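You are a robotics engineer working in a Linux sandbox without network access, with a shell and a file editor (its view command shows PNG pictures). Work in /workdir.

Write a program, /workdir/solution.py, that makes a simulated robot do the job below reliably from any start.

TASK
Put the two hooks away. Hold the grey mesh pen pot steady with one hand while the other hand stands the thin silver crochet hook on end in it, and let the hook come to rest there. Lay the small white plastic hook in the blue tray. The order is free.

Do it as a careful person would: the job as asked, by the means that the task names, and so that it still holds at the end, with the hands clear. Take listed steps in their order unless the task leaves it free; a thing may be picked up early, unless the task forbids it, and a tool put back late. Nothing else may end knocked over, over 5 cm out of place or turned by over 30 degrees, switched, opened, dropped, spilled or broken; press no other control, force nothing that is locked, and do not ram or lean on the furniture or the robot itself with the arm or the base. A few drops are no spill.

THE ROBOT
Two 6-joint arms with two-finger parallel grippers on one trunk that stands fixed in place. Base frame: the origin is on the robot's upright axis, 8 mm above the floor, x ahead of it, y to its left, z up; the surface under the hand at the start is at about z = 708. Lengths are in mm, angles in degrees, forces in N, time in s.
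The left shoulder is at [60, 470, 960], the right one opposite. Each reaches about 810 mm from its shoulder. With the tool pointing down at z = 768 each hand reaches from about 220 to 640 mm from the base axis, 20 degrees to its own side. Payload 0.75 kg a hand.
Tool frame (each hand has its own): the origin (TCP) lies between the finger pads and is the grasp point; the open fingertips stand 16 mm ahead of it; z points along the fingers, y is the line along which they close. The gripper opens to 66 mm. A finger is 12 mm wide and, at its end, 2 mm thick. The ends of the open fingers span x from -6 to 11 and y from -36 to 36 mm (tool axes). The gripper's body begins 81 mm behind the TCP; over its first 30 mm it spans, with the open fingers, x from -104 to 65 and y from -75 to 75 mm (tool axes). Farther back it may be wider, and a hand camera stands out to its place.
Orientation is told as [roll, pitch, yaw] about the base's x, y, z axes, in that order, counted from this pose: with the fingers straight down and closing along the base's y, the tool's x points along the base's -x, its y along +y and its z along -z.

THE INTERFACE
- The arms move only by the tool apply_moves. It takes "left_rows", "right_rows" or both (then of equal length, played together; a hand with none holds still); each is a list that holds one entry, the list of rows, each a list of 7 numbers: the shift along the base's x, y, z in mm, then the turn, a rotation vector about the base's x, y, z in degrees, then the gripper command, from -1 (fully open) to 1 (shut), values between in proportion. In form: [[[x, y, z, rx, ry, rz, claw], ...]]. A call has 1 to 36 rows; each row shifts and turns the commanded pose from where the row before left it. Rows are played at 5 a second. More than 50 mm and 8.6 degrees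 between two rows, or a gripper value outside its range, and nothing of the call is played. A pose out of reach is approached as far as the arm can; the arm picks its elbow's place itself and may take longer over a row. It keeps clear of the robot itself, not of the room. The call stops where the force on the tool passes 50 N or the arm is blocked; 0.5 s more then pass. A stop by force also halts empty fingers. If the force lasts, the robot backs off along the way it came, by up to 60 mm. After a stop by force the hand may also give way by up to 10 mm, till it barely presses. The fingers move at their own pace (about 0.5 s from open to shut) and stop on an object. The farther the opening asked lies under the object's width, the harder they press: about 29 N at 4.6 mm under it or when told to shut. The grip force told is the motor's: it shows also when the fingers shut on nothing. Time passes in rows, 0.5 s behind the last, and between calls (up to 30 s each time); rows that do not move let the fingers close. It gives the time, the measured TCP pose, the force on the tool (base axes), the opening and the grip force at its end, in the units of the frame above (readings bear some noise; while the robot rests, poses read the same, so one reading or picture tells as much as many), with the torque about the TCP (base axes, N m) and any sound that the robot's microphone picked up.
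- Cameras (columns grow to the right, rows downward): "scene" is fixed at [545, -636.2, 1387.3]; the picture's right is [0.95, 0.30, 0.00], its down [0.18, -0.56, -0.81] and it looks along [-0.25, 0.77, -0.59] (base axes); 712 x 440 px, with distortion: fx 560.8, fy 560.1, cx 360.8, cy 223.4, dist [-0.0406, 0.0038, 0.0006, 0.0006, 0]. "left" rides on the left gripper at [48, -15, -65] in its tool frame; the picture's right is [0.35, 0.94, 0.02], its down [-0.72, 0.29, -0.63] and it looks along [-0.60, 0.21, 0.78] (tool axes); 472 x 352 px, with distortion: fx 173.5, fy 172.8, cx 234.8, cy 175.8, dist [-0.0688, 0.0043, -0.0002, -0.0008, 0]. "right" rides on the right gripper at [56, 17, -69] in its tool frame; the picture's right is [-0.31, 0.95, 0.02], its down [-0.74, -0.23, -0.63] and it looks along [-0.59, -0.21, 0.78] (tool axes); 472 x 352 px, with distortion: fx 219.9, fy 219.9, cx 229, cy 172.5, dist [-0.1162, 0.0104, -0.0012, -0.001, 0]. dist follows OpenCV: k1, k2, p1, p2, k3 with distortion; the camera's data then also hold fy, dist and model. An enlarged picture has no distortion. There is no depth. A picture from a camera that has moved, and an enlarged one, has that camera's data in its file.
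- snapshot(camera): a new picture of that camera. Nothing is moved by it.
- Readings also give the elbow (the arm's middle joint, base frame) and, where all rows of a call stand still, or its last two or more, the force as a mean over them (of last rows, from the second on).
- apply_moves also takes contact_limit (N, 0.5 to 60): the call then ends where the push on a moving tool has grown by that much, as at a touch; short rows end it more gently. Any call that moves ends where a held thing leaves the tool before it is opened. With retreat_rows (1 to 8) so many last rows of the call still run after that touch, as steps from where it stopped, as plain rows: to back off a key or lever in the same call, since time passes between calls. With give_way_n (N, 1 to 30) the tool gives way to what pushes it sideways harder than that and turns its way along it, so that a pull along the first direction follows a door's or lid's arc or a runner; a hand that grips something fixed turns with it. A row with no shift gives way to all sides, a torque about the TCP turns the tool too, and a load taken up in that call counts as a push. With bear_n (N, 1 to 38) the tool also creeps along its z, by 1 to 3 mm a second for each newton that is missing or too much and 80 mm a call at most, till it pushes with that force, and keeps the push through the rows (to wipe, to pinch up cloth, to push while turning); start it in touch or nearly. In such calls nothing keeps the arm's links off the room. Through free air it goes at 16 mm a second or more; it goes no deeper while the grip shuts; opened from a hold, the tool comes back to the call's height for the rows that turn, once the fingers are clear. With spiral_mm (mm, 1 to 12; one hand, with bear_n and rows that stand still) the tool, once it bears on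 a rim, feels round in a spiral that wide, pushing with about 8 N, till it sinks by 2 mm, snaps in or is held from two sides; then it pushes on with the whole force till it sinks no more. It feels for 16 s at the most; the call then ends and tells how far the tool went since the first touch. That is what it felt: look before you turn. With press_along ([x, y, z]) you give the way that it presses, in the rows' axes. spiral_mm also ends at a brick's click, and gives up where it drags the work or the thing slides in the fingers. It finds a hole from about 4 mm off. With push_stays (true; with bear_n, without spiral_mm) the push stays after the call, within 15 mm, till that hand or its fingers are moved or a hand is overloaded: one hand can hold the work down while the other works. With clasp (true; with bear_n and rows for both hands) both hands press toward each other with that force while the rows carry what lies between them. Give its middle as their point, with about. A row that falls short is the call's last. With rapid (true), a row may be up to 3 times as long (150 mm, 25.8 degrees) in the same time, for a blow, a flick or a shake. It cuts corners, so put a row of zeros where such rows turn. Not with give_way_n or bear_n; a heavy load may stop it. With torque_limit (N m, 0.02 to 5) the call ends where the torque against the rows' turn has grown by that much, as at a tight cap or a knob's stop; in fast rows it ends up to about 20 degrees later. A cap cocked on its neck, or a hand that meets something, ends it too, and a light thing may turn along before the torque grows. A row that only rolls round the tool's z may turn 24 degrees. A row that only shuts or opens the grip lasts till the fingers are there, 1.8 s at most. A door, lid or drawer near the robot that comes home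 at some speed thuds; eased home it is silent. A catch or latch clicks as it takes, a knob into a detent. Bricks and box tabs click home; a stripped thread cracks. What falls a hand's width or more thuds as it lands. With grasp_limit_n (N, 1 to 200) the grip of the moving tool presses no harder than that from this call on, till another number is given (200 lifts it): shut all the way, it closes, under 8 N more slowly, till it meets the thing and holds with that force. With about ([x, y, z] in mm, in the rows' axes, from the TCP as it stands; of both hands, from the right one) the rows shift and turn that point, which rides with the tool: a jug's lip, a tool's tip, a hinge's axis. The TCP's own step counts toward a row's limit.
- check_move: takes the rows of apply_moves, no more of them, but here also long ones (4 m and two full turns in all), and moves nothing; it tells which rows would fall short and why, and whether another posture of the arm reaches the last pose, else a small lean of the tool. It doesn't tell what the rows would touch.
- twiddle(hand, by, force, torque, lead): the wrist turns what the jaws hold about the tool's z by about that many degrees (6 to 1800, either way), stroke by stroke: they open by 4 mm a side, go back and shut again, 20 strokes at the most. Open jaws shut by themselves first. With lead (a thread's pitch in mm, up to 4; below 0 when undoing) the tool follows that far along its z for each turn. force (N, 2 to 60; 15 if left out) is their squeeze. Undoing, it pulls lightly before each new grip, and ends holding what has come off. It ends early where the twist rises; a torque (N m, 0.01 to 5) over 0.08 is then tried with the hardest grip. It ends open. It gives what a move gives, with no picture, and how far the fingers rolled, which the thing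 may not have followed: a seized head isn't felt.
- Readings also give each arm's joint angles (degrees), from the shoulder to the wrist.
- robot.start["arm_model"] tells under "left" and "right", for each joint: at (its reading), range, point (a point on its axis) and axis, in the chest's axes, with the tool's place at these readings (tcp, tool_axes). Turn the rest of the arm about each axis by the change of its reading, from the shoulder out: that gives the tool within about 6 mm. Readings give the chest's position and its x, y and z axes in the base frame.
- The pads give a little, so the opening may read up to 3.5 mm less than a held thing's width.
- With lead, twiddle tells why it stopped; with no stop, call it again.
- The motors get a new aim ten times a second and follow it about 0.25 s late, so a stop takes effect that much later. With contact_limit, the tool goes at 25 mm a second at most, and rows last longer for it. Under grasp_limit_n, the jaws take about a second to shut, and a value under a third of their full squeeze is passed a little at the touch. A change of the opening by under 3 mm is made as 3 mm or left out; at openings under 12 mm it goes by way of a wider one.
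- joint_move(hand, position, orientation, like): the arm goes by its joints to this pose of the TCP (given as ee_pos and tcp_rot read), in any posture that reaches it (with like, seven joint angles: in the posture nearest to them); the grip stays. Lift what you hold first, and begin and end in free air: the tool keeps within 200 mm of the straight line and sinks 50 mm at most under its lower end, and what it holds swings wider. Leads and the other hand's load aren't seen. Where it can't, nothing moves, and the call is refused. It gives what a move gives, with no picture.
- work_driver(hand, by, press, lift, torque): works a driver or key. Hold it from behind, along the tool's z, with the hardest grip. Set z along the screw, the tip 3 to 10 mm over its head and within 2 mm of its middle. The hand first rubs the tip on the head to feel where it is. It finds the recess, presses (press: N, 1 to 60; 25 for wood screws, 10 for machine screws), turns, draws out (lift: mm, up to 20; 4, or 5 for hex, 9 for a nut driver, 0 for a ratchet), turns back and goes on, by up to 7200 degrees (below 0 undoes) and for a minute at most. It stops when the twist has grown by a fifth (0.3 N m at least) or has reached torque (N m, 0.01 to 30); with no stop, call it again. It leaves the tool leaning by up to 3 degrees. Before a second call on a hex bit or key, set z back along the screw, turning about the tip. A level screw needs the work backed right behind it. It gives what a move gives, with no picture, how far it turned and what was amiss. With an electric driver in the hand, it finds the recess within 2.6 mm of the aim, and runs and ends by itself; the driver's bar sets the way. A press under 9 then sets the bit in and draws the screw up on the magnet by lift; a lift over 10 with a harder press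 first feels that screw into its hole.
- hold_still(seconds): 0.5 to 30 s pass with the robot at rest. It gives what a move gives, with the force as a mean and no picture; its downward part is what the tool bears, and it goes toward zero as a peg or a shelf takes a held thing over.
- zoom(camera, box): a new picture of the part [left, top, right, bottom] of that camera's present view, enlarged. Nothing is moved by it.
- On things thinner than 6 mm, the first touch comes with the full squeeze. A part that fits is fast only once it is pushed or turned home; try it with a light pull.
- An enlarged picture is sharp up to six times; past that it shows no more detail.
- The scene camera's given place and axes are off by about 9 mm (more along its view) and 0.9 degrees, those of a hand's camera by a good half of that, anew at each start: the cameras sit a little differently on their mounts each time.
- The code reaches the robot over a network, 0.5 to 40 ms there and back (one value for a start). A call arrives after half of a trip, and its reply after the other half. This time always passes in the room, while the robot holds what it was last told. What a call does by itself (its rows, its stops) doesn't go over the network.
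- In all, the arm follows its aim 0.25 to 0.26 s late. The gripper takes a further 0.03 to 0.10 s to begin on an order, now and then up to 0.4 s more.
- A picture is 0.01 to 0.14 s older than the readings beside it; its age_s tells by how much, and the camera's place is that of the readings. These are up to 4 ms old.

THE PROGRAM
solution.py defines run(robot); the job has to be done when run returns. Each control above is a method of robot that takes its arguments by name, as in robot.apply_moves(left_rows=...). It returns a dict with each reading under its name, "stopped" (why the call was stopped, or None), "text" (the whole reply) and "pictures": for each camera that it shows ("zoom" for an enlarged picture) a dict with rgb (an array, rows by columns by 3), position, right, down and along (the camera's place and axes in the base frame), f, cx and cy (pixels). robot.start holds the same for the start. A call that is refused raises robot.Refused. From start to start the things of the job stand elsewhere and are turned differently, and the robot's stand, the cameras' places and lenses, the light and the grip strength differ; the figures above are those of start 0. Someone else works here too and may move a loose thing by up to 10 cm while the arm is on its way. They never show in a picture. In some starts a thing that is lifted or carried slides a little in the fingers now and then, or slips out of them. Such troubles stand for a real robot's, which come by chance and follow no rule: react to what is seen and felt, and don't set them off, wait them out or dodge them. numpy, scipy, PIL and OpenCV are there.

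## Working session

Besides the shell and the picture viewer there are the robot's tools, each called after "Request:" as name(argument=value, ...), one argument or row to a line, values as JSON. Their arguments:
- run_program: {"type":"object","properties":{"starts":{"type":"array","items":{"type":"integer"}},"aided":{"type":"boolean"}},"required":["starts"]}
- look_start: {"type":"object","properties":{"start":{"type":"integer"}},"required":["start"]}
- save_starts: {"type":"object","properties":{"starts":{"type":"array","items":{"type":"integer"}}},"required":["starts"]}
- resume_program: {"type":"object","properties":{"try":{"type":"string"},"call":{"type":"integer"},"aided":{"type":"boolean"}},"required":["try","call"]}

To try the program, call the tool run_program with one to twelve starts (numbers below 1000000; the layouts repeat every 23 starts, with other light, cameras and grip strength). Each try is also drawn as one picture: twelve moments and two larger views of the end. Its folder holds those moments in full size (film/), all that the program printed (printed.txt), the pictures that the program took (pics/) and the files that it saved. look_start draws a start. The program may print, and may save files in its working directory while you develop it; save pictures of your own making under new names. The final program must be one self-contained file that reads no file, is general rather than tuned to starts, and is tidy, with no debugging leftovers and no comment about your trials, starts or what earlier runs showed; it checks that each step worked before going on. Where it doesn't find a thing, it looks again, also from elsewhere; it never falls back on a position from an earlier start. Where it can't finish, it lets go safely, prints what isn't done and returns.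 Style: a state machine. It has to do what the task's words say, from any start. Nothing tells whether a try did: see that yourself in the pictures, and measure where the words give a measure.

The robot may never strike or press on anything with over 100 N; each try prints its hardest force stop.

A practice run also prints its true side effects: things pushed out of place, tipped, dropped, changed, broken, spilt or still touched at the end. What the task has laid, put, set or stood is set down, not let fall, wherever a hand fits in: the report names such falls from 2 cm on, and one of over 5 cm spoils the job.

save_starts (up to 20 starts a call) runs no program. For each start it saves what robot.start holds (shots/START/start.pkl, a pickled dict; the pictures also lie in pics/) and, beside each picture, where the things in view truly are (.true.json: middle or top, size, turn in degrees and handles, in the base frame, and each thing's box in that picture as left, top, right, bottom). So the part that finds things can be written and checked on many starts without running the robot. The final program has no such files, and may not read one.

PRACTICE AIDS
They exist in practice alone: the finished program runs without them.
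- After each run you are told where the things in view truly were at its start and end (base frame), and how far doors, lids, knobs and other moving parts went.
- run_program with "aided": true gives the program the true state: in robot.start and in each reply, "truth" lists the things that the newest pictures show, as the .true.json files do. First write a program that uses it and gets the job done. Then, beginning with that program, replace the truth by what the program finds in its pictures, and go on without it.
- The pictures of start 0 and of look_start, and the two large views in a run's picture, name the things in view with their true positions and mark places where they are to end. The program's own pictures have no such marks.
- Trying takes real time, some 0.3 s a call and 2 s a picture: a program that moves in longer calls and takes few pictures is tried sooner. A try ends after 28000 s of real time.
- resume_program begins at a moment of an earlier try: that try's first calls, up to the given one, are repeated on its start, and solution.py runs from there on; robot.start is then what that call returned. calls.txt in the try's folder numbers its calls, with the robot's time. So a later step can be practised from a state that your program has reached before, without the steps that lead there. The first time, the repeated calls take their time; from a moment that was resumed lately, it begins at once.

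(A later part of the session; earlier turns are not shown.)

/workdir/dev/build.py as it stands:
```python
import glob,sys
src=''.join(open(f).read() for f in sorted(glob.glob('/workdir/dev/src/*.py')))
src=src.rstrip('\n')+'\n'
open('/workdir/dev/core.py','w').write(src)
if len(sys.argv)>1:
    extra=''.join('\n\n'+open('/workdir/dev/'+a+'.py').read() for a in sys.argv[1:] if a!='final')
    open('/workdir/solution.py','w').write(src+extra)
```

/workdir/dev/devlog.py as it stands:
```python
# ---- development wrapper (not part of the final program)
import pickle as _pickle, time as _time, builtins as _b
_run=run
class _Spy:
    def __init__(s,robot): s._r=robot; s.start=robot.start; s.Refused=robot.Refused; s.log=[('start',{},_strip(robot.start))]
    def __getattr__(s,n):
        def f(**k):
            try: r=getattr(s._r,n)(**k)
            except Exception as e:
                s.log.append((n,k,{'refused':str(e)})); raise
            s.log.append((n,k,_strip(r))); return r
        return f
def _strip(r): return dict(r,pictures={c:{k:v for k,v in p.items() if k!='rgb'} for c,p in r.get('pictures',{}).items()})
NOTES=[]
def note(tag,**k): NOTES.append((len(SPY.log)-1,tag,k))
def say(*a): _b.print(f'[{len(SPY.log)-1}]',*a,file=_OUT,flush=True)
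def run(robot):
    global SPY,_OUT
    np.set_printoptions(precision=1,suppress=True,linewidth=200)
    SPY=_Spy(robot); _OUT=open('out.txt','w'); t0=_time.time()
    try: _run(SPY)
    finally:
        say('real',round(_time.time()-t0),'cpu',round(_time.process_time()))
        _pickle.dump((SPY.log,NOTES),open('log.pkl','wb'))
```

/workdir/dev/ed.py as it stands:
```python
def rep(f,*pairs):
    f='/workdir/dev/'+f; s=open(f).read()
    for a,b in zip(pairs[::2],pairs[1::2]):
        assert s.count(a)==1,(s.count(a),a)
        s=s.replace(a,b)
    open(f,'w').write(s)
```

```bash
cd /workdir/dev && cat src/80_plans.py; cat replay.py; cat trace.py; cat q.sh o.sh
```

```text
# --------------------------------------------------------------------------------------
# Choosing poses
# --------------------------------------------------------------------------------------

STUBS = np.array([14.0, 19.0])  # how far from its tail or its head the crochet hook is held
ROD_LEAN = 12 * DEG
OVER_RIM = 24.0  # how high the crochet hook passes over the pot


class Poses:
    """Tool poses to choose from, each with the opening to come in with and a cost."""

    def __init__(self, tcp, axes, gap, cost):
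        self.tcp, self.axes, self.cost = tcp, axes, cost
        self.gap = np.broadcast_to(gap, np.shape(cost))

    def __getitem__(self, index):
        return Poses(self.tcp[index], self.axes[index], self.gap[index], self.cost[index])

    def ranked(self, count):
        """The cheapest of them, without those that are impossible."""
        order = np.argsort(self.cost)[:count]
        return self[order[np.isfinite(self.cost[order])]]

    @property
    def possible(self):
        return np.isfinite(self.cost).any()

    def best(self, purpose):
        if not self.possible:
            raise NoWay(f"no pose was found {purpose}")
        return self[self.cost.argmin()]

    def weighed(self, arm, rise=0.0, skip=()):
        """With the cost of joints near their ends and of little room, here and higher up."""
        cost = np.array(self.cost, float)
        for height in {0.0, rise}:
            q = arm.joints(self.tcp + UP * height, self.axes)
            cost += lack(arm.slack(q) / DEG, 10, 0) + 0.1 * (q[:, 3] ** 2 + q[:, 5] ** 2)
            cost += sum(2 * np.exp(-8 * ((q - failed) ** 2).sum(1)) for failed in arm.failures)
            open_ = np.isfinite(cost)
            balls = arm.balls(q[open_], self.gap[open_], NO_LOAD)
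            fingers, body = np.split(balls, [2 * len(FINGER_BALLS)], axis=1)
            above = (body[..., 2] - body[..., 3]).min(1) - arm.room.table
            cost[open_] += (lack(arm.room.clearance(fingers, ("table", *skip)), 5, -5)
                            + lack(arm.room.clearance(body), 25, 0) + lack(above, 35, 15))
        return Poses(self.tcp, self.axes, self.gap, cost)

    def crowding(self, arm, others, rise=0.0, load=NO_LOAD):
        """For each set of the other arm's balls: the cost of how near the arm and its load come
        to it in each pose and on the way down to it."""
        heights = np.linspace(0, rise, int(rise / 35) + 1)[:, None, None]
        balls = arm.balls(arm.joints(self.tcp + UP * heights, self.axes), self.gap, load)
        own, carried = np.split(balls, [balls.shape[2] - len(load)], axis=2)
        return np.array([lack(ball_gap(own, other).min(0), 35, 8)
                         + lack(ball_gap(carried, other).min(0), 22, 4)
                         for other in others]).reshape(len(others), len(self.cost))


def lack(value, wanted, least):
    """A cost that grows from nothing at the wanted value to impossible under the least one."""
    short = np.maximum(wanted - value, 0) / (wanted - least)
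    return np.where(short > 1, np.inf, 8 * short ** 2)


def pinch_axes(heading, lean, cant):
    """Fingers that close across the heading, lean along it and cant to its side."""
    return turn("z", heading) @ turn("x", cant) @ tool_axes(0.0, lean)


def looking_poses(arm, target, near, steepness):
    """Poses for a clear look at the target, about so steep, not far from the joint angles near."""
    swing, tilt, roll, far = choices(np.arange(-30, 31, 15), np.arange(-30, 51, 10),
                                     np.arange(-150, 151, 30), (1, 1.25, 1.55, 1.9))
    axes = tool_axes(bearing(target - SHOULDER[arm.side]) + swing * DEG, tilt * DEG, roll * DEG)
    tcp, line = viewing_place(arm, target, axes, far * 230)
    sight = np.pad(target + line[:, None] * np.linspace(0.25, 1, 8)[:, None], ((0, 0), (0, 0), (0, 1)))
    cost = (lack(arm.room.clearance(sight, ("table", "unmapped")), 30, -30) + 6 * (far - 1)
            + lack(np.arcsin(unit(line)[:, 2]), steepness, steepness - 40 * DEG)
            + np.abs(arm.joints(tcp, axes) - near).sum(1))
    looks = Poses(tcp, axes, FULL_GAP, cost).weighed(arm)
    looks.cost += 2 * looks.crowding(arm, [arm.other.balls(arm.other.q)])[0]
    return looks


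def white_hook_grasps(arm, hook):
    spots, headings, widths = map(np.array, zip(*hook.pinches()))
    spots[:, 2] = np.maximum(spots[:, 2] - 3, hook.bottom + 5)
    k, flip, lean, cant = choices(range(len(spots)), (0, np.pi), np.arange(-30, 31, 10),
                                  np.arange(-20, 21, 10))
    axes = pinch_axes(headings[k] + flip, lean * DEG, cant * DEG)
    cost = (lean / 25) ** 2 + (cant / 8) ** 2 + widths[k] / 10
    return Poses(spots[k] - axes @ TIP, axes, widths[k] + 20, cost).weighed(arm, 45, (hook.NAME,))


def laying_poses(arm, grasp, thing, places, yaws):
    """Poses in which the grasped thing lies as it did, but at these places and turned so far."""
    k, yaw = choices(range(len(places)), yaws)
    tcp = places[k] + turn("z", yaw) @ (grasp.tcp - thing.foot)
    cost = 3 * np.abs(np.sin(yaw / 2)) + np.linalg.norm(places[k] - places.mean(0), axis=1) / 12
    return Poses(tcp, turn("z", yaw) @ grasp.axes, grasp.gap, cost).weighed(arm, 45, (thing.NAME,))


def poses_in_tray(arm, grasp, hook, tray):
    places = tray.floor + np.column_stack(choices((-15, 0, 15), (-8, 0, 8))) @ tray.axes[:, :2].T
    return laying_poses(arm, grasp, hook, places, np.arange(0, 360, 15) * DEG)


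def plan_white_hook(arm, hook, tray):
    """The grasps of the white hook, each with the cost of laying it down as well."""
    grasps = white_hook_grasps(arm, hook).ranked(16)
    grasps.cost += [poses_in_tray(arm, grasp, hook, tray).cost.min() for grasp in grasps]
    return grasps


def rim_grasps(arm, pot, depth=10.0):
    """Poses in which one finger is inside of the pot's rim and the other outside."""
    around, flip, lean = choices(np.arange(0, 360, 15) * DEG, (-np.pi / 2, np.pi / 2),
                                 np.arange(-30, 61, 10) * DEG)
    axes = pinch_axes(around + flip, lean, 0.0)
    rim = pot.mouth + level(around) * (Pot.RADIUS - 0.02) * pot.size
    tips = rim + axes[:, :, 2] * (0.8 * depth / np.cos(lean))[:, None] - UP * 0.2 * depth
    cost = lack(-lean / DEG, -45, -62)
    return Poses(tips - axes @ TIP, axes, 28.0, cost).weighed(arm, 35, (pot.NAME,))


def place_for_pot(room, pot):
    """A bare place on the table that both hands reach well, with a clear way there."""
    places = places_round(pot.foot, 320, 10)
    shifts = np.pad(places - pot.foot, ((0, 0), (0, 1))) * np.linspace(0.4, 1, 7)[:, None, None]
    free = room.clearance(pot.balls() + shifts[..., None, :], ("table", pot.NAME)).min(0)
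    cost = (lack(room.bare(places[:, :2]), 80, 50) + lack(free, 25, 5)
            + lack(-reaches(places).max(0), -680, -770) + np.linalg.norm(shifts[-1], axis=1) / 100)
    if not np.isfinite(cost.min()) or np.linalg.norm(shifts[-1, cost.argmin()]) < 30:
        raise NoWay("no better place was found for the pen pot")
    return places[cost.argmin()]


def plan_pot_move(arm, pot, place):
    """The grasps of the pot, each with the cost of setting it down at this place as well."""
    grasps = rim_grasps(arm, pot, depth=16.0).ranked(200)
    there = Poses(grasps.tcp + place - pot.foot, grasps.axes, grasps.gap, grasps.cost)
    return Poses(grasps.tcp, grasps.axes, grasps.gap, there.weighed(arm, 35, (pot.NAME,)).cost)


def rod_grasps(arm, rod):
    head, flip, lean, cant = choices((0, 1), (0, np.pi), np.arange(-36, 37, 6), np.arange(-12, 13, 4))
    axes = pinch_axes(bearing(rod.axes[:, 0]) + flip, lean * DEG, cant * DEG)
    spots = rod.centre + np.outer((2 * head - 1) * (rod.HALF * rod.size - STUBS[head]), rod.axes[:, 0])
    cost = (cant / 3) ** 2 + 2 * head
    return Poses(spots - axes @ TIP, axes, 24.0, cost).weighed(arm, 35, (rod.NAME,))


def poses_as_first(arm, grasp, rod, first):
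    """Poses in which the grasped rod lies about as it did at first, either way round."""
    yaws = bearing(first.axes[:, 0]) - bearing(rod.axes[:, 0]) + np.add(*choices((0, 180), (-20, 0, 20))) * DEG
    return laying_poses(arm, grasp, rod, first.foot[None], yaws)


def plan_rod_back(arm, rod, first):
    """The grasps of the rod, each with the cost of laying it back as well."""
    grasps = rod_grasps(arm, rod).ranked(24)
    grasps.cost += [poses_as_first(arm, grasp, rod, first).cost.min() for grasp in grasps]
    return grasps


def free_end(rod):
    """For a rod placed in the tool frame: its end far from the fingers and the way there."""
    way = rod.axes[:, 0] * np.sign((rod.centre - TIP) @ rod.axes[:, 0])
    return rod.centre + way * rod.HALF * rod.size, way


def standing_poses(arm, rod, pot):
    """Poses in which the held rod (tool frame) stands on the pot's floor and all but leans on
    the rim."""
    foot, way = free_end(rod)
    toward, spin = choices(np.arange(0, 360, 30) * DEG, np.arange(0, 360, 12) * DEG)
    axes = (rotation(np.cross(UP, level(toward)) * ROD_LEAN) @ turn("z", spin)
            @ Rotation.align_vectors(-UP, way)[0].as_matrix())
    out = (Pot.RADIUS - 0.05 - rod.RADIUS - np.tan(ROD_LEAN)) * pot.size - 5
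    tcp = pot.placed(UP * (Pot.FLOOR - 0.5)) + level(toward) * out - axes @ foot
    return Poses(tcp, axes, 34.0, np.zeros(len(tcp))).weighed(arm, pot.size + OVER_RIM)


def plan_rod(arm, rod, pot, others):
    """The grasps of the rod, and for each set of the other arm's balls the cost of each grasp
    with that of standing the rod in the pot."""
    grasps = rod_grasps(arm, rod).ranked(24)
    costs = grasps.cost + grasps.crowding(arm, others, 35)
    for k, grasp in enumerate(grasps):
        held = rod.within(grasp.tcp, grasp.axes)
        stands = standing_poses(arm, held, pot).ranked(48)
        crowding = stands.crowding(arm, others, pot.size + OVER_RIM, held.balls())
        costs[:, k] += (stands.cost + crowding).min(1, initial=np.inf)
    return grasps, costs


def plan_hold(holder, rod, pot):
    """The holds on the pot, each with the cost of what the other hand then has to do."""
    holds = rim_grasps(holder, pot).ranked(120)
    shut = holder.balls(holder.joints(holds.tcp, holds.axes), 5.0)
    holds.cost += plan_rod(holder.other, rod, pot, shut)[1].min(1, initial=np.inf)
    return holds


# replay a logged try against the current code; print peak memory per traced step
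import sys,resource,tracemalloc
from util import *
import core
r=Try(sys.argv[1]); pics=[f for f in sorted(glob.glob(r.d+'/pics/*.png')) if '/000_' not in f]
class Fake:
    class Refused(Exception): pass
    start=r.start; i=0; p=0
    def __getattr__(s,n):
        def f(**k):
            s.i+=1; N,K,R=r.log[s.i]
            while N=='snapshot' and n!=N: s.i+=1; s.p+=1; N,K,R=r.log[s.i]
            assert N==n,(s.i,N,n)
            P={}
            for c,p in R.get('pictures',{}).items(): P[c]=dict(p,rgb=cv2.imread(pics[s.p])[...,::-1]); s.p+=1
            return dict(R,pictures=P)
        return f
peak={}
def wrap(o,n):
    f=getattr(o,n)
    def g(*a,**k):
        tracemalloc.reset_peak(); x=f(*a,**k); peak[n]=max(peak.get(n,0),tracemalloc.get_traced_memory()[1]>>20)
        if n=='panorama': print(x.rgb.shape); cv2.imwrite('../tmp/pano.png',cv2.resize(bgr(x),None,fx=.6,fy=.6,interpolation=cv2.INTER_AREA))
        if n=='find_in_pot': print('inpot',x.score)
        if n=='find': print(f'{x[0].NAME[0]}{x[0].score:.2f}',end=' ')
        return x
    setattr(o,n,g)
for o,n in((Eyes,'panorama'),(Edges,'__init__'),(Scout,'find'),(Room,'map_clutter'),(core,'plan_hold'),(core,'find_in_pot'),(core,'lens_place'),(core,'parking_pose'),(core,'looking_poses'),(core,'overlooking_pose'),(Calibration,'add'),(Arm,'route'),(Poses,'crowding')): wrap(o,n)
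print('base',rss()); tracemalloc.start()
try: run(Fake())
except AssertionError as e: print('diverged',e)
print(peak,'rss',rss(),'max',resource.getrusage(0).ru_maxrss>>10)
# ---- development tracing (not part of the final program)
_NAMES={Pot:'pen pot',CrochetHook:'crochet hook',WhiteHook:'white printed hook'}
def _truth(name,key='centre'):
    for e in reversed(SPY.log):
        for t in e[2].get('truth') or []:
            if t['name']==name and key in t: return t
def _err(th):
    t=_truth(_NAMES[type(th)]); return '' if t is None else f'err {th.centre-t["centre"]}'
def _show(x):
    if isinstance(x,Thing): return f'<{x.NAME} {x.centre} yaw{bearing(x.axes[:,0])/DEG:.0f} up{x.axes[2]} s{x.size:.1f} sc{x.score:.2f} {_err(x)}>'
    if isinstance(x,Arm): return x.side
    if isinstance(x,type): return x.__name__
    if isinstance(x,Poses): return f'<pose {x.tcp} z{x.axes[:,2]} gap{x.gap:.0f} cost{x.cost:.1f}>'
    if isinstance(x,View): return x.camera
    if isinstance(x,list): return ','.join(map(_show,x))
    if callable(x): return ''
    return str(x)
def _trace(cls,name,after=None):
    f=getattr(cls,name,None)
    if f is None: return
    def g(s,*a,**k):
        try: r=f(s,*a,**k)
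        except Setback as e:
            say('!!',name,*map(_show,a),'->',type(e).__name__,e); raise
        say(name,*[_show(x) for x in a if not isinstance(x,(Thing,np.ndarray))],'->',_show(r),after(s,*a) if after else ''); note(name,args=[x for x in a if isinstance(x,(Thing,str))],result=r if isinstance(r,Thing) else None)
        return r
    setattr(cls,name,g)
Thing.__reduce__=lambda s:(dict,(dict(s.__dict__,view=None,kind=type(s).__name__),))
def _state(s):
    note('calib',errors=s.calibration.errors,tray=s.calibration.tray.values if s.calibration.tray else None)
    return f'=========== t={s.link.reading["time"]}'
for _s in State: _trace(Job,_s.name.lower(),_state)
def _tray(s,*a):
    t=_truth('blue parts tray','top'); tr=s.tray if isinstance(s,Scout) else s.scout.tray
    return '' if tr is None else f'{tr.place} L{tr.length:.1f}'+('' if t is None else f' err {tr.floor-t["top"]}')
_trace(Job,'sight_tray',_tray); _trace(Scout,'sight_tray',_tray); _trace(Scout,'follow_tray',_tray)
for _n in('examine','confirm','last_look','search','rod_in_pot','hook_in_tray','in_hand'): _trace(Scout,_n)
_trace(Job,'reach_for',lambda s,a,*r:f'q{a.q/DEG}'); _trace(Hand,'close_on',lambda a,*r:f'gap {a.gap} at {a.pose[0]}')
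_trace(Poses,'best'); _trace(Calibration,'worst_misfit')
_fip=find_in_pot
def find_in_pot(p):
    r=_fip(p); say('in_pot',p.view.camera,_show(r)); return r
_td=Arm.touch_down
def _td2(s,tcp,*a,**k):
    n=len(SPY.log); r=_td(s,tcp,*a,**k); z=[e[2][s.side+'_ee_pos'][2] for e in SPY.log[n-1:] if s.side+'_ee_pos' in e[2]]
    say('touch_down',r,'off',s.pose[0]-tcp,'steps',-np.diff(z),'F',np.array([e[2][s.side+'_force'][2] for e in SPY.log[n:] if s.side+'_force' in e[2]])); return r
Arm.touch_down=_td2

def _peek(s,tag):
    if not isinstance(s.thing,CrochetHook): return
    for h in(s,s.other): SPY.snapshot(camera=h.side); note('peek '+tag,held=s.held,side=s.side)
    tcp,ax=s.pose; t=_truth('crochet hook'); p=_truth('pen pot')
    if t: say('peek',tag,'rod err',tcp+ax@s.held.centre-t['centre'],t['foot_top_z'],'pot',p['centre'],p['yaw'],p['tilt'],'gap',s.gap)
_sd=Hand.set_down
def _sd2(s,pose):
    _peek(s,'above'); return _sd(s,pose)
Hand.set_down=_sd2
#!/bin/bash
# q.sh batch : setbacks, in-pot scores and times
for d in /workdir/runs/$1_start*; do echo "$(basename $d) $(grep ' in_pot' $d/out.txt | grep -o 'sc0\.[0-9]*' | tr '\n' ' ') $(tail -1 $d/out.txt)"; grep '!!' $d/out.txt | grep -v -E "!! (reach_for|close_on|last_look|confirm|best|rod_in_pot|search)" | cut -c1-170 | head -${2:-8}; done
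#!/bin/bash
# o.sh run from to  : condensed log
awk -v a=${2:-0} -v b=${3:-99999} '{n=substr($1,2,length($1)-2)+0} n>=a&&n<=b' /workdir/runs/$1/out.txt | grep -v -E "sight_tray|best to look|\] search |\] confirm " | sed -e 's/ up\[0. 0. 1.\]//; s/===========//; s/  */ /g' | cut -c1-${4:-200}
```

```bash
cd /workdir/dev && python3 - <<'E'
from ed import rep
rep('devlog.py',"'cpu',round(_time.process_time()))","'cpu',round(_time.process_time()),'rss',__import__('resource').getrusage(0).ru_maxrss>>10)")
E
python3 build.py devlog trace && python3 lint.py core.py; cat src/30_tray.py | sed -n 1,213p
```

```text
undefined set()
unused ['__getitem__', '__lt__']
unused attrs []
unknown self attrs set()
long [513, 613, 1273, 1431, 1642, 1790, 1913] lines 1955
# --------------------------------------------------------------------------------------
# The tray, and the calibration of arms and cameras on it
# --------------------------------------------------------------------------------------

class Tray:
    """Place of the middle of its underside, yaw, length and its slight lean about x and y."""
    WIDTH, HEIGHT, CORNER, FLOOR = 0.769, 0.208, 0.061, 0.023  # shares of its length
    USUAL_LENGTH = 127.0

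    def __init__(self, values):
        self.values = np.array(values, float)
        self.place, self.yaw, self.length = self.values[:3], values[3], values[4]
        self.axes = rotation([values[5], values[6], 0]) @ turn("z", self.yaw)
        self.half = np.array([0.5, self.WIDTH / 2]) * self.length
        self.floor = self.place + UP * self.FLOOR * self.length
        self.top = self.place[2] + self.HEIGHT * self.length

    def contains(self, points):
        return (np.abs((points - self.place) @ self.axes)[..., :2] < self.half).all(-1)

    def hull_points(self):
        angles = np.concatenate([np.linspace(0.001, 0.999, 6) + k for k in range(4)]) * np.pi / 2
        out = level(angles)
        corners = np.sign(out) * [0.5 - self.CORNER, self.WIDTH / 2 - self.CORNER, 0]
        rings = [corners + out * (self.CORNER - inset) + UP * z
                 for inset, z in ((0.012, 0), (0, 0.015), (0, self.HEIGHT - 0.008),
                                  (0.006, self.HEIGHT))]
        return self.place + self.length * np.concatenate(rings) @ self.axes.T

    def misfit(self, view, outline):
        """How far each outline point lies outside of the tray's picture, and which way."""
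        uv = view.project(self.hull_points())
        hull = uv[cv2.convexHull(uv.astype(np.float32), returnPoints=False)[:, 0]]
        normals = unit(np.roll(hull, -1, 0) - hull)[:, ::-1] * [1, -1]
        beyond = outline @ normals.T - (hull * normals).sum(1)
        return beyond.max(1), normals[beyond.argmax(1)]


def blue_patches(view):
    """The convex outlines of the tray-coloured patches, the largest first."""
    mask = tinted(view.colours(), *TRAY_HUES).astype(np.uint8)
    mask = cv2.morphologyEx(mask, cv2.MORPH_OPEN, np.ones((3, 3), np.uint8))
    contours = cv2.findContours(mask, cv2.RETR_EXTERNAL, cv2.CHAIN_APPROX_SIMPLE)[0]
    contours = sorted((c for c in contours if cv2.contourArea(c) > 150),
                      key=cv2.contourArea, reverse=True)
    return [cv2.convexHull(c)[:, 0].astype(np.float32) for c in contours]


def trace_outline(view, patch, count=90):
    """Exact points on a blue patch's edge, but for where something dark hides it."""
    loop = np.vstack([patch, patch[:1]])
    way = np.concatenate([[0], np.cumsum(np.linalg.norm(np.diff(loop, axis=0), axis=1))])
    at = np.linspace(0, way[-1], count, endpoint=False)
    points = np.column_stack([np.interp(at, way, loop[:, k]) for k in (0, 1)])
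    normals = unit(np.roll(points, -1, 0) - np.roll(points, 1, 0))[:, ::-1] * [1, -1]
    steps = np.arange(-5, 5.1, 0.25)
    across = sample(blur(view.rgb, 0.7), points[:, None] + normals[:, None] * steps[:, None])
    blue = across[..., 2] - across[..., 0]
    inner, outer = blue[:, 6:10].mean(1), blue[:, -6:].mean(1)
    share = np.clip((blue - outer[:, None]) / np.maximum(inner - outer, 1)[:, None], 0, 1)
    edge = steps[8] + 0.25 * ((share[:, 8:] > 0.5).sum(1) - 0.5)
    clear = ((inner - outer > 15) & (across[:, -1, 0] > across[:, 8, 0] + 15)
             & view.shows(points, 6))
    return (points + normals * edge[:, None])[clear]


def tray_from_patch(view, patch, z):
    """The tray on a table at height z that best fills the patch, and its misfit in mm."""
    rim = view.at_height(patch, z + Tray.HEIGHT * Tray.USUAL_LENGTH / 2)
    (x, y), (a, b), angle = cv2.minAreaRect(rim[:, :2].astype(np.float32))
    outline = trace_outline(view, patch)
    if len(outline) < 35:
        return None, np.inf

    def tray(v):
        return Tray([v[0], v[1], z, v[2], v[3], 0, 0])

    fits = [least_squares(lambda v: tray(v).misfit(view, outline)[0],
                          [x, y, (angle + quarter) * DEG, max(a, b) * 0.92],
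                          x_scale=[1, 1, 0.02, 1], loss="soft_l1", max_nfev=20)
            for quarter in (0, 90)]
    best = min(fits, key=lambda fit: fit.cost)
    return tray(best.x), np.abs(best.fun).mean() / view.pixels_per_mm(tray(best.x).place)


def spot_tray(view, expected, within):
    """The tray and its outline in this view, if it shows near where it is expected."""
    for patch in blue_patches(view)[:4]:
        if np.linalg.norm(view.at_height(patch.mean(0), expected.top)[:2]
                          - expected.place[:2]) < within + 40:
            tray, misfit = tray_from_patch(view, patch, expected.place[2])
            if misfit < 3 and abs(tray.length / expected.length - 1) < 0.25:
                return tray, trace_outline(view, patch)
    return None, None


def search_tray(view):
    """The tray and its outline when nothing but its shape and usual size are known."""
    found = []
    for patch in blue_patches(view)[:6]:
        tray, misfit = tray_from_patch(view, patch, view.position[2] - 400)
        if tray is not None:
            scale = Tray.USUAL_LENGTH / tray.length
            place = view.position + (tray.place - view.position) * scale
            if 150 < place[0] < 850 and abs(place[1]) < 800 and 550 < place[2] < 980:
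                found.append((misfit * scale, Tray([*place, tray.yaw, Tray.USUAL_LENGTH, 0, 0]),
                              trace_outline(view, patch)))
    found = [entry for entry in found if entry[0] < 2]
    return min(found, key=lambda entry: entry[0])[1:] if found else (None, None)


def lens_place(view, position, axes):
    """The true place of a hand camera near the given one (tool frame), told by the open
    fingertips in its view; None if they don't stand out."""
    corners = np.array([(12.9, 42.8, -2), (8.6, 36.3, 16), (8.6, 33, 16), (0.2, 33, 16),
                        (-7.8, 35, -4)])
    outline = points_on([corners[[k, k + 1]] * [1, side, 1]
                         for side in (1, -1) for k in (0, 2, 2, 3)], 1.5)
    view = copy.copy(view)
    view.rgb, view.position, view.axes = np.clip(view.rgb, 50, 130), position, axes
    edges = Edges(view)
    shifts = np.column_stack(choices(*[np.arange(-18, 19, 2.0)] * 3))
    shift = shifts[edges.match(*outline, 1.5, shifts).mean(1).argmax()]
    for tolerance in (1.0, 0.6):
        shift = climb(lambda v: edges.match(*outline, tolerance, v[None]).mean(), shift, np.ones(3))
    return position - shift if edges.match(*outline, 0.5, shift[None]).mean() > 0.77 else None


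class Calibration:
    """The errors of the joint readings and of the cameras' places, fitted together with the
    tray to its outlines in pictures from many sides. The tray gives the table's height."""
    MOUNT = {"scene": slice(0, 6), "left": slice(6, 12), "right": slice(12, 18)}
    JOINTS = {"left": slice(18, 24), "right": slice(24, 30)}
    SHIFT = {"left": slice(30, 33), "right": slice(33, 36)}
    SPREAD = np.array([8, 8, 10] + [0.7 * DEG] * 3 + ([5] * 3 + [0.4 * DEG] * 3) * 2
                      + [angle * DEG for angle in (0.8, 0.5, 0.6, 2.5, 2, 2.5)] * 2 + [3] * 6)

    def __init__(self, start):
        self.errors = np.zeros(36)
        self.sightings = []
        self.tray = None
        self.mounts, self.lenses, self.first_q = {}, {}, {}
        self.shifts = {side: np.zeros(3) for side in SHOULDER}  # of each arm as a whole
        for side in SHOULDER:
            tcp, axes = read_pose(start, side)
            self.first_q[side] = inverse(side, tcp, axes)
            view = View(side, start["pictures"][side])
            self.mounts[side] = axes.T @ (view.position - tcp), axes.T @ view.axes
            self.add_fingers(view)

    def add_fingers(self, view):
        if view.camera not in self.lenses:
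            lens = lens_place(view, *self.mounts[view.camera])
            if lens is not None:
                self.lenses[view.camera] = lens

    def joint_errors(self, side):
        return self.errors[self.JOINTS[side]]

    def mount(self, side):
        """The hand camera's place and axes in the tool frame."""
        return self.shifted(side, *self.mounts[side])

    def shifted(self, camera, position, axes):
        error = self.errors[self.MOUNT[camera]]
        return position + axes @ error[:3], axes @ rotation(error[3:])

    def place(self, view):
        """Give the view its camera's true place."""
        position, axes = view.as_told
        if view.camera in SHOULDER:
            offset, lean = self.mounts[view.camera]
            tool = axes @ lean.T
            q = inverse(view.camera, position - tool @ offset, tool)
            tcp, tool = forward(view.camera, q + self.joint_errors(view.camera))[2:]
            position, axes = tcp + self.shifts[view.camera] + tool @ offset, tool @ lean
        view.position, view.axes = self.shifted(view.camera, position, axes)
        return view

    def residuals(self, values):
        self.errors, self.tray = values[:36], Tray(values[36:])
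        for side, q in self.first_q.items():
            told, true = forward(side, np.stack([q, q + self.joint_errors(side)]))[2]
            self.shifts[side] = told - true + self.errors[self.SHIFT[side]]
        parts = [self.errors / self.SPREAD, [(self.tray.length - Tray.USUAL_LENGTH) / 10],
                 values[-2:] / (0.7 * DEG)]
        parts += [(self.mount(side)[0] - lens) / 0.8 for side, lens in self.lenses.items()]
        for view, outline in self.sightings:
            off, normals = self.tray.misfit(self.place(view), outline)
            play = 0.1 * DEG * view.f  # each picture may be shifted by this much as a whole
            shift = np.linalg.solve(normals.T @ normals + np.eye(2) / play ** 2, normals.T @ off)
            parts += [(off - normals @ shift) / 1.5, shift / play]
        return np.concatenate(parts)

    def add(self, view, outline):
        self.sightings.append((view, outline))
        fit = least_squares(self.residuals, np.concatenate([self.errors, self.tray.values]),
                            x_scale=np.concatenate([self.SPREAD, [9, 9, 9, DEG, 3, DEG, DEG]]),
                            loss="soft_l1", max_nfev=25, ftol=1e-4)
        self.residuals(fit.x)

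    def worst_misfit(self):
        """How far the tray's outline is off, in mm, in the picture that fits least."""
        return max(np.abs(self.tray.misfit(view, outline)[0]).mean() / view.pixels_per_mm(self.tray.place)
                   for view, outline in self.sightings)


def read_pose(reading, side):
    """TCP and tool axes as the motors tell them."""
    lean = Rotation.from_euler("xyz", reading[side + "_tcp_rot"], degrees=True).as_matrix()
    return np.array(reading[side + "_ee_pos"], float), lean @ np.diag([-1.0, 1.0, -1.0])
```

Request:
run_program(
  starts=[22,12,19,20,21],
  aided=true,
)

```text
start 22: the program ran to its end; ended at 396 s after 255 calls; force stops 0; side effects: none; picture: runs/016_start22/film.png
truly, at the start (base frame, mm): pen pot middle [626.0, 269.0, 866.0], turned 75.0 degrees; crochet hook middle [403.0, 573.0, 817.0], turned -2.0 degrees; white printed hook middle [355.0, 481.0, 830.0], turned -153.0 degrees; blue parts tray top [541.0, 416.0, 817.0], turned -79.0 degrees; blue parts tray middle [541.0, 416.0, 828.0], turned 11.0 degrees; kitchen scale tare button middle [634.0, 505.0, 835.0], slid to -0.0 (shut 0.0, open 2.0); press plug middle [694.0, 373.0, 859.0], turned 7.0 degrees
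truly, at the end (base frame, mm): pen pot middle [628.0, 269.0, 866.0], turned 83.0 degrees; crochet hook middle [622.0, 291.0, 879.0], turned -19.0 degrees; pot top [628.0, 269.0, 818.0], turned 83.0 degrees; white printed hook middle [541.0, 415.0, 834.0], turned -157.0 degrees; blue parts tray top [541.0, 416.0, 817.0], turned -79.0 degrees; blue parts tray middle [541.0, 416.0, 828.0], turned 11.0 degrees
truly, parts that move: kitchen scale tare button slides from 0 (shut) to 2 (open) mm: -0 at the start, -0 to -0 on the way, -0 at the end; press handle slides from 0 (shut) to 47 (open) mm: -0 at the start, -0 to -0 on the way, -0 at the end; plate cleaner bottle trigger turns from 0 (shut) to 20 (open) degrees: -0 at the start, -0 to -0 on the way, -0 at the end; press heater switch turns from -12 (shut) to 12 (open) degrees: -12 at the start, -12 to -12 on the way, -12 at the end; brass insert slides from 0 (shut) to 6 (open) mm: 0 at the start, 0 to 0 on the way, 0 at the end; dryer start key slides from 0 (shut) to 2 (open) mm: -0 at the start, -0 to -0 on the way, -0 at the end; dryer lid turns from 0 (shut) to 100 (open) degrees: -0 at the start, -0 to -0 on the way, -0 at the end

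start 12: the program ran to its end; ended at 293 s after 184 calls; force stops 0; side effects: none; picture: runs/016_start12/film.png
truly, at the start (base frame, mm): pen pot middle [271.0, -46.0, 781.0], turned 92.0 degrees; crochet hook middle [316.0, 422.0, 733.0], turned 169.0 degrees; pot top [271.0, -46.0, 734.0], turned 92.0 degrees; white printed hook middle [228.0, 166.0, 746.0], turned -62.0 degrees; blue parts tray top [367.0, 265.0, 733.0], turned -97.0 degrees; plate cleaner bottle trigger middle [483.0, 483.0, 905.0], turned to -0.0 degrees (shut 0.0, open 20.0); plate cleaner bottle middle [454.0, 490.0, 839.0], turned 166.0 degrees; press heater switch middle [464.0, -47.0, 763.0], turned to -12.0 degrees (shut -12.0, open 12.0); press plug middle [501.0, 140.0, 771.0], turned -5.0 degrees; press cord middle [501.0, 40.0, 750.0]; blue parts tray middle [367.0, 265.0, 744.0], turned -7.0 degrees; press handle middle [522.0, -130.0, 869.0], slid to -0.0 (shut 0.0, open 43.0); kitchen scale tare button middle [472.0, 269.0, 749.0], slid to -0.0 (shut 0.0, open 2.0); lid middle [598.0, 464.0, 767.0], turned -118.0 degrees; insert press middle [514.0, -109.0, 835.0], turned -5.0 degrees; bed glue pot middle [598.0, 464.0, 750.0], turned -118.0 degrees
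truly, at the end (base frame, mm): pen pot middle [274.0, -50.0, 781.0], turned 89.0 degrees; crochet hook middle [288.0, -30.0, 794.0], turned -82.0 degrees; pot top [274.0, -50.0, 735.0], turned 89.0 degrees; white printed hook middle [368.0, 266.0, 750.0], turned -63.0 degrees; blue parts tray top [367.0, 265.0, 733.0], turned -98.0 degrees; blue parts tray middle [367.0, 265.0, 744.0], turned -8.0 degrees; dryer heat dial middle [438.0, -402.0, 781.0], turned to 0.0 degrees (shut 0.0, open 90.0); dryer start key middle [449.0, -276.0, 771.0], slid to -0.0 (shut 0.0, open 1.0); plate cleaner bottle trigger middle [483.0, 483.0, 905.0], turned to -0.0 degrees (shut 0.0, open 20.0); plate cleaner bottle middle [454.0, 490.0, 839.0], turned 166.0 degrees; blue mounting block middle [442.0, -220.0, 740.0], turned -5.0 degrees; kitchen scale tare button middle [472.0, 269.0, 749.0], slid to -0.0 (shut 0.0, open 2.0); spool dryer middle [526.0, -354.0, 767.0], turned -5.0 degrees; light strip switch middle [488.0, -523.0, 785.0], turned to 12.0 degrees (shut -12.0, open 12.0); dryer lid middle [553.0, -351.0, 808.0], turned to -0.0 degrees (shut 0.0, open 100.0); heat key middle [484.0, -548.0, 782.0], slid to -0.0 (shut 0.0, open 1.0)
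truly, parts that move: plate cleaner bottle trigger turns from 0 (shut) to 20 (open) degrees: -0 at the start, -0 to -0 on the way, -0 at the end; press heater switch turns from -12 (shut) to 12 (open) degrees: -12 at the start, -12 to -12 on the way, -12 at the end; press handle slides from 0 (shut) to 43 (open) mm: -0 at the start, -0 to -0 on the way, -0 at the end; kitchen scale tare button slides from 0 (shut) to 2 (open) mm: -0 at the start, -0 to -0 on the way, -0 at the end; dryer start key slides from 0 (shut) to 1 (open) mm: -0 at the start, -0 to -0 on the way, -0 at the end; dryer heat dial turns from 0 (shut) to 90 (open) degrees: 0 at the start, 0 to 0 on the way, 0 at the end; dryer lid turns from 0 (shut) to 100 (open) degrees: -0 at the start, -0 to -0 on the way, -0 at the end; light strip switch turns from -12 (shut) to 12 (open) degrees: 12 at the start, 12 to 12 on the way, 12 at the end

start 19: the program ran to its end; ended at 276 s after 182 calls; force stops 0; side effects: none; picture: runs/016_start19/film.png
truly, at the start (base frame, mm): pen pot middle [282.0, -87.0, 784.0], turned -130.0 degrees; crochet hook middle [374.0, 400.0, 739.0], turned 135.0 degrees; pot top [282.0, -87.0, 740.0], turned -130.0 degrees; white printed hook middle [304.0, 221.0, 751.0], turned 89.0 degrees; blue parts tray top [384.0, 144.0, 739.0], turned -95.0 degrees; press heater switch middle [460.0, -75.0, 768.0], turned to -12.0 degrees (shut -12.0, open 12.0); press handle middle [516.0, -158.0, 873.0], slid to -0.0 (shut 0.0, open 43.0); press plug middle [502.0, 108.0, 776.0], turned -6.0 degrees; press cord middle [499.0, 10.0, 755.0]; blue parts tray middle [384.0, 144.0, 749.0], turned -5.0 degrees; plate cleaner bottle trigger middle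 [539.0, 469.0, 909.0], turned to -0.0 degrees (shut 0.0, open 20.0); plate cleaner bottle middle [510.0, 463.0, 844.0], turned -169.0 degrees; insert press middle [508.0, -138.0, 839.0], turned -6.0 degrees; dryer plug middle [588.0, 98.0, 776.0], turned -6.0 degrees; kitchen scale tare button middle [477.0, 236.0, 754.0], slid to -0.0 (shut 0.0, open 2.0); blue mounting block middle [434.0, -246.0, 746.0], turned -6.0 degrees
truly, at the end (base frame, mm): pen pot middle [280.0, -92.0, 784.0], turned -134.0 degrees; crochet hook middle [292.0, -71.0, 798.0], turned 157.0 degrees; pot top [280.0, -92.0, 740.0], turned -134.0 degrees; white printed hook middle [385.0, 143.0, 754.0], turned 77.0 degrees; blue parts tray top [385.0, 143.0, 739.0], turned -95.0 degrees; dryer heat dial middle [426.0, -425.0, 786.0], turned to 0.0 degrees (shut 0.0, open 90.0); dryer start key middle [439.0, -301.0, 776.0], slid to -0.0 (shut 0.0, open 1.0); blue mounting block middle [434.0, -246.0, 746.0], turned -6.0 degrees; blue parts tray middle [385.0, 143.0, 749.0], turned -5.0 degrees; kitchen scale tare button middle [477.0, 236.0, 754.0], slid to -0.0 (shut 0.0, open 2.0); plate cleaner bottle middle [510.0, 463.0, 844.0], turned -169.0 degrees; spool dryer middle [514.0, -380.0, 772.0], turned -6.0 degrees; press handle middle [516.0, -158.0, 873.0], slid to -0.0 (shut 0.0, open 43.0); plate cleaner bottle trigger middle [539.0, 469.0, 909.0], turned to -0.0 degrees (shut 0.0, open 20.0); dryer lid middle [540.0, -378.0, 812.0], turned to -0.0 degrees (shut 0.0, open 100.0); light strip switch middle [472.0, -545.0, 790.0], turned to 12.0 degrees (shut -12.0, open 12.0)
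truly, parts that move: press heater switch turns from -12 (shut) to 12 (open) degrees: -12 at the start, -12 to -12 on the way, -12 at the end; press handle slides from 0 (shut) to 43 (open) mm: -0 at the start, -0 to -0 on the way, -0 at the end; plate cleaner bottle trigger turns from 0 (shut) to 20 (open) degrees: -0 at the start, -0 to -0 on the way, -0 at the end; kitchen scale tare button slides from 0 (shut) to 2 (open) mm: -0 at the start, -0 to -0 on the way, -0 at the end; dryer start key slides from 0 (shut) to 1 (open) mm: -0 at the start, -0 to -0 on the way, -0 at the end; dryer heat dial turns from 0 (shut) to 90 (open) degrees: 0 at the start, 0 to 0 on the way, 0 at the end; dryer lid turns from 0 (shut) to 100 (open) degrees: -0 at the start, -0 to -0 on the way, -0 at the end; brass insert slides from 0 (shut) to 5 (open) mm: 0 at the start, 0 to 0 on the way, 0 at the end

start 20: the program ran to its end; ended at 268 s after 158 calls; force stops 0; side effects: none; picture: runs/016_start20/film.png
truly, at the start (base frame, mm): pen pot middle [393.0, -62.0, 834.0], turned 159.0 degrees; crochet hook middle [397.0, 460.0, 789.0], turned 25.0 degrees; pot top [393.0, -62.0, 790.0], turned 159.0 degrees; white printed hook middle [264.0, 276.0, 801.0], turned 130.0 degrees; blue parts tray top [430.0, 213.0, 789.0], turned 171.0 degrees; plate cleaner bottle trigger middle [544.0, 560.0, 973.0], turned to -0.0 degrees (shut 0.0, open 20.0); press heater switch middle [564.0, -7.0, 821.0], turned to -12.0 degrees (shut -12.0, open 12.0); blue parts tray middle [430.0, 213.0, 800.0], turned -99.0 degrees; kitchen scale tare button middle [508.0, 328.0, 806.0], slid to -0.0 (shut 0.0, open 2.0); press handle middle [637.0, -87.0, 934.0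], slid to -0.0 (shut 0.0, open 46.0); plate cleaner bottle middle [512.0, 560.0, 902.0], turned -179.0 degrees; press cord middle [593.0, 90.0, 807.0]; press plug middle [581.0, 195.0, 829.0], turned 2.0 degrees; insert press middle [626.0, -67.0, 897.0], turned 2.0 degrees; blue mounting block middle [563.0, -193.0, 796.0], turned 2.0 degrees; kitchen scale middle [597.0, 385.0, 795.0], turned -90.0 degrees
truly, at the end (base frame, mm): pen pot middle [391.0, -66.0, 834.0], turned 161.0 degrees; crochet hook middle [400.0, -43.0, 847.0], turned -43.0 degrees; pot top [391.0, -66.0, 790.0], turned 161.0 degrees; white printed hook middle [432.0, 213.0, 805.0], turned 130.0 degrees; blue parts tray top [430.0, 213.0, 789.0], turned 171.0 degrees; blue parts tray middle [430.0, 213.0, 800.0], turned -99.0 degrees; kitchen scale tare button middle [508.0, 328.0, 806.0], slid to -0.0 (shut 0.0, open 2.0); plate cleaner bottle middle [512.0, 560.0, 902.0], turned -179.0 degrees; plate cleaner bottle trigger middle [544.0, 560.0, 973.0], turned to -0.0 degrees (shut 0.0, open 20.0); dryer heat dial middle [581.0, -386.0, 840.0], turned to 0.0 degrees (shut 0.0, open 90.0); press plug middle [581.0, 195.0, 829.0], turned 2.0 degrees; dryer start key middle [577.0, -252.0, 829.0], slid to -0.0 (shut 0.0, open 2.0); kitchen scale middle [597.0, 385.0, 795.0], turned -90.0 degrees; brass insert middle [563.0, -193.0, 809.0], slid to 0.0 (shut 0.0, open 5.0); blue mounting block middle [563.0, -193.0, 796.0], turned 2.0 degrees
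truly, parts that move: plate cleaner bottle trigger turns from 0 (shut) to 20 (open) degrees: -0 at the start, -0 to -0 on the way, -0 at the end; press heater switch turns from -12 (shut) to 12 (open) degrees: -12 at the start, -12 to -12 on the way, -12 at the end; kitchen scale tare button slides from 0 (shut) to 2 (open) mm: -0 at the start, -0 to -0 on the way, -0 at the end; press handle slides from 0 (shut) to 46 (open) mm: -0 at the start, -0 to -0 on the way, -0 at the end; dryer start key slides from 0 (shut) to 2 (open) mm: -0 at the start, -0 to -0 on the way, -0 at the end; dryer lid turns from 0 (shut) to 100 (open) degrees: -0 at the start, -0 to -0 on the way, -0 at the end; dryer heat dial turns from 0 (shut) to 90 (open) degrees: 0 at the start, 0 to 0 on the way, 0 at the end; brass insert slides from 0 (shut) to 5 (open) mm: 0 at the start, 0 to 0 on the way, 0 at the end

start 21: the program ran to its end; ended at 192 s after 120 calls; force stops 0; side effects: none; picture: runs/016_start21/film.png
truly, at the start (base frame, mm): pen pot middle [371.0, -77.0, 858.0], turned 178.0 degrees; crochet hook middle [466.0, 459.0, 811.0], turned -34.0 degrees; pot top [371.0, -77.0, 812.0], turned 178.0 degrees; white printed hook middle [412.0, 346.0, 823.0], turned -162.0 degrees; blue parts tray top [356.0, 139.0, 811.0], turned -113.0 degrees; blue parts tray middle [356.0, 139.0, 823.0], turned -23.0 degrees; press heater switch middle [552.0, -73.0, 844.0], turned to -12.0 degrees (shut -12.0, open 12.0); press handle middle [619.0, -163.0, 961.0], slid to -0.0 (shut 0.0, open 48.0); press cord middle [590.0, 24.0, 829.0]; press plug middle [588.0, 134.0, 853.0], turned -3.0 degrees; plate cleaner bottle trigger middle [590.0, 514.0,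 1001.0], turned to -0.0 degrees (shut 0.0, open 20.0); insert press middle [610.0, -141.0, 923.0], turned -3.0 degrees; blue mounting block middle [533.0, -265.0, 819.0], turned -3.0 degrees; kitchen scale tare button middle [546.0, 270.0, 828.0], slid to -0.0 (shut 0.0, open 2.0); dryer start key middle [542.0, -327.0, 853.0], slid to -0.0 (shut 0.0, open 2.0); plate cleaner bottle middle [560.0, 528.0, 928.0], turned 156.0 degrees
truly, at the end (base frame, mm): pen pot middle [371.0, -77.0, 858.0], turned 178.0 degrees; crochet hook middle [466.0, 459.0, 811.0], turned -34.0 degrees; pot top [371.0, -77.0, 812.0], turned 178.0 degrees; white printed hook middle [356.0, 137.0, 828.0], turned -161.0 degrees; blue parts tray top [358.0, 137.0, 811.0], turned -113.0 degrees; blue parts tray middle [358.0, 137.0, 823.0], turned -23.0 degrees; dryer start key middle [542.0, -327.0, 853.0], slid to -0.0 (shut 0.0, open 2.0); blue mounting block middle [533.0, -265.0, 819.0], turned -3.0 degrees; kitchen scale tare button middle [546.0, 270.0, 828.0], slid to -0.0 (shut 0.0, open 2.0); plate cleaner bottle middle [560.0, 528.0, 928.0], turned 156.0 degrees; spool dryer middle [630.0, -410.0, 848.0], turned -3.0 degrees
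truly, parts that move: press heater switch turns from -12 (shut) to 12 (open) degrees: -12 at the start, -12 to -12 on the way, -12 at the end; press handle slides from 0 (shut) to 48 (open) mm: -0 at the start, -0 to -0 on the way, -0 at the end; plate cleaner bottle trigger turns from 0 (shut) to 20 (open) degrees: -0 at the start, -0 to -0 on the way, -0 at the end; kitchen scale tare button slides from 0 (shut) to 2 (open) mm: -0 at the start, -0 to -0 on the way, -0 at the end; dryer start key slides from 0 (shut) to 2 (open) mm: -0 at the start, -0 to -0 on the way, -0 at the end; dryer lid turns from 0 (shut) to 100 (open) degrees: -0 at the start, -0 to -0 on the way, -0 at the end; brass insert slides from 0 (shut) to 6 (open) mm: 0 at the start, 0 to 0 on the way, 0 at the end; dryer heat dial turns from 0 (shut) to 90 (open) degrees: 0 at the start, 0 to 0 on the way, 0 at the end
Not done: the crochet hook does not stand in the pen pot. Reason: a thing was not found or is out of reach.
```

```bash
cd /workdir/dev && ./q.sh 016; ./o.sh 016_start21 70 130 220
```

```text
016_start12 sc0.52 sc0.66  [184] real 412 cpu 69 rss 246
[68] !! pick_white_hook -> Setback the white hook is no longer under the hand
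016_start19 sc0.46 sc0.73  [182] real 388 cpu 60 rss 216
[68] !! pick_white_hook -> Setback the white hook is no longer under the hand
016_start20 sc0.36 sc0.65  [158] real 359 cpu 51 rss 210
016_start21  [120] real 252 cpu 45 rss 216
[99] !! choose -> Setback a thing was not found or is out of reach
[104] !! choose -> Setback a thing was not found or is out of reach
[109] !! choose -> Setback a thing was not found or is out of reach
[114] !! choose -> Setback a thing was not found or is out of reach
[119] !! choose -> Setback a thing was not found or is out of reach
016_start22 sc0.75 sc0.51 sc0.78 sc0.44  [255] real 511 cpu 62 rss 249
[71] !! pick_white_hook -> Setback the white hook is no longer under the hand
[71] reach_for left WhiteHook 45 -> <pose [425.6 354.4 836.2] z[ 0.2 0.1 -1. ] gap36 cost3.6> q[-20.6 11.7 114.9 8.4 46.2 135.4]
[73] close_on 20 -> None gap 15.3 at [426.5 356.6 837.7]
[74] pick_white_hook -> State.LAY_WHITE_HOOK t=153.5
[74] best to lay the white hook down -> <pose [370.3 147.6 840.9] z[ 0.2 0.1 -1. ] gap33 cost0.7> 
[78] follow_tray left -> True [356.9 141.5 809. ] L138.7 err [0.9 2.5 1.2]
[89] touch_down True off [ 2.1 -2.2 1.5] steps [2.9 2.1 2.5 3.1 1.8 2.3 2.9 0.7 0.7 0.3] F [ 5.4 6.4 5.6 6.5 6. 5.4 5.5 5.1 8.6 11.3 15.9]
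[92] lay_white_hook -> State.SURVEY t=173.4
[96] follow_tray scene -> True [357.4 139.6 809. ] L138.4 err [-0.6 2.6 1.2]
[97] examine scene 15 -> <pen pot [374. -74.2 859.6] yaw0 s101.3 sc0.81 err [3. 2.8 1.6]> 
[98] examine scene 15 -> <white hook [355.2 139.4 824.2] yaw-160 s101.3 sc0.67 err [-0.8 2.4 -3.8]> 
[99] examine scene 15 -> <crochet hook [464. 459.5 811.4] yaw86 s101.3 sc0.63 err [-2. 0.5 0.4]> 
[99] survey -> State.CHOOSE t=181.6
[99] !! choose -> Setback a thing was not found or is out of reach
[99] recover -> State.SURVEY t=181.6
[101] follow_tray scene -> True [357.4 139.7 809. ] L138.4 err [-0.6 2.7 1.2]
[102] examine scene 15 -> <pen pot [374. -74.1 859.5] yaw0 s101.1 sc0.81 err [3. 2.9 1.5]> 
[103] examine scene 15 -> <white hook [355.3 139.5 824.2] yaw-160 s101.1 sc0.66 err [-0.7 2.5 -3.8]> 
[104] examine scene 15 -> <crochet hook [465. 460.3 811.4] yaw87 s101.1 sc0.66 err [-1. 1.3 0.4]> 
[104] survey -> State.CHOOSE t=183.7
[104] !! choose -> Setback a thing was not found or is out of reach
[104] recover -> State.SURVEY t=183.7
[106] follow_tray scene -> True [357.4 139.6 809. ] L138.4 err [-0.6 2.6 1.2]
[107] examine scene 15 -> <pen pot [374. -74.3 859.6] yaw0 s101.3 sc0.81 err [3. 2.7 1.6]> 
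[108] examine scene 15 -> <white hook [355.3 139.4 824.2] yaw-160 s101.3 sc0.68 err [-0.7 2.4 -3.8]> 
[109] examine scene 15 -> <crochet hook [464.3 460.4 811.4] yaw86 s101.3 sc0.67 err [-1.7 1.4 0.4]> 
[109] survey -> State.CHOOSE t=185.8
[109] !! choose -> Setback a thing was not found or is out of reach
[109] recover -> State.SURVEY t=185.8
[111] follow_tray scene -> True [357.4 139.7 809. ] L138.4 err [-0.6 2.7 1.2]
[112] examine scene 15 -> <pen pot [374. -74.2 859.6] yaw0 s101.2 sc0.81 err [3. 2.8 1.6]> 
[113] examine scene 15 -> <white hook [355.3 139.4 824.2] yaw-160 s101.2 sc0.70 err [-0.7 2.4 -3.8]> 
[114] examine scene 15 -> <crochet hook [464.2 459.2 811.4] yaw86 s101.2 sc0.63 err [-1.8 0.2 0.4]> 
[114] survey -> State.CHOOSE t=188.0
[114] !! choose -> Setback a thing was not found or is out of reach
[114] recover -> State.SURVEY t=188.0
[116] follow_tray scene -> True [357.4 139.7 809. ] L138.4 err [-0.6 2.7 1.2]
[117] examine scene 15 -> <pen pot [374. -74.2 859.6] yaw0 s101.2 sc0.82 err [3. 2.8 1.6]> 
[118] examine scene 15 -> <white hook [355.2 139.4 824.2] yaw-160 s101.2 sc0.70 err [-0.8 2.4 -3.8]> 
[119] examine scene 15 -> <crochet hook [464.2 460.6 811.4] yaw86 s101.2 sc0.67 err [-1.8 1.6 0.4]> 
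[119] survey -> State.CHOOSE t=190.2
[119] !! choose -> Setback a thing was not found or is out of reach
[120] give_up -> State.DONE t=192.4
[120] real 252 cpu 45 rss 216
```

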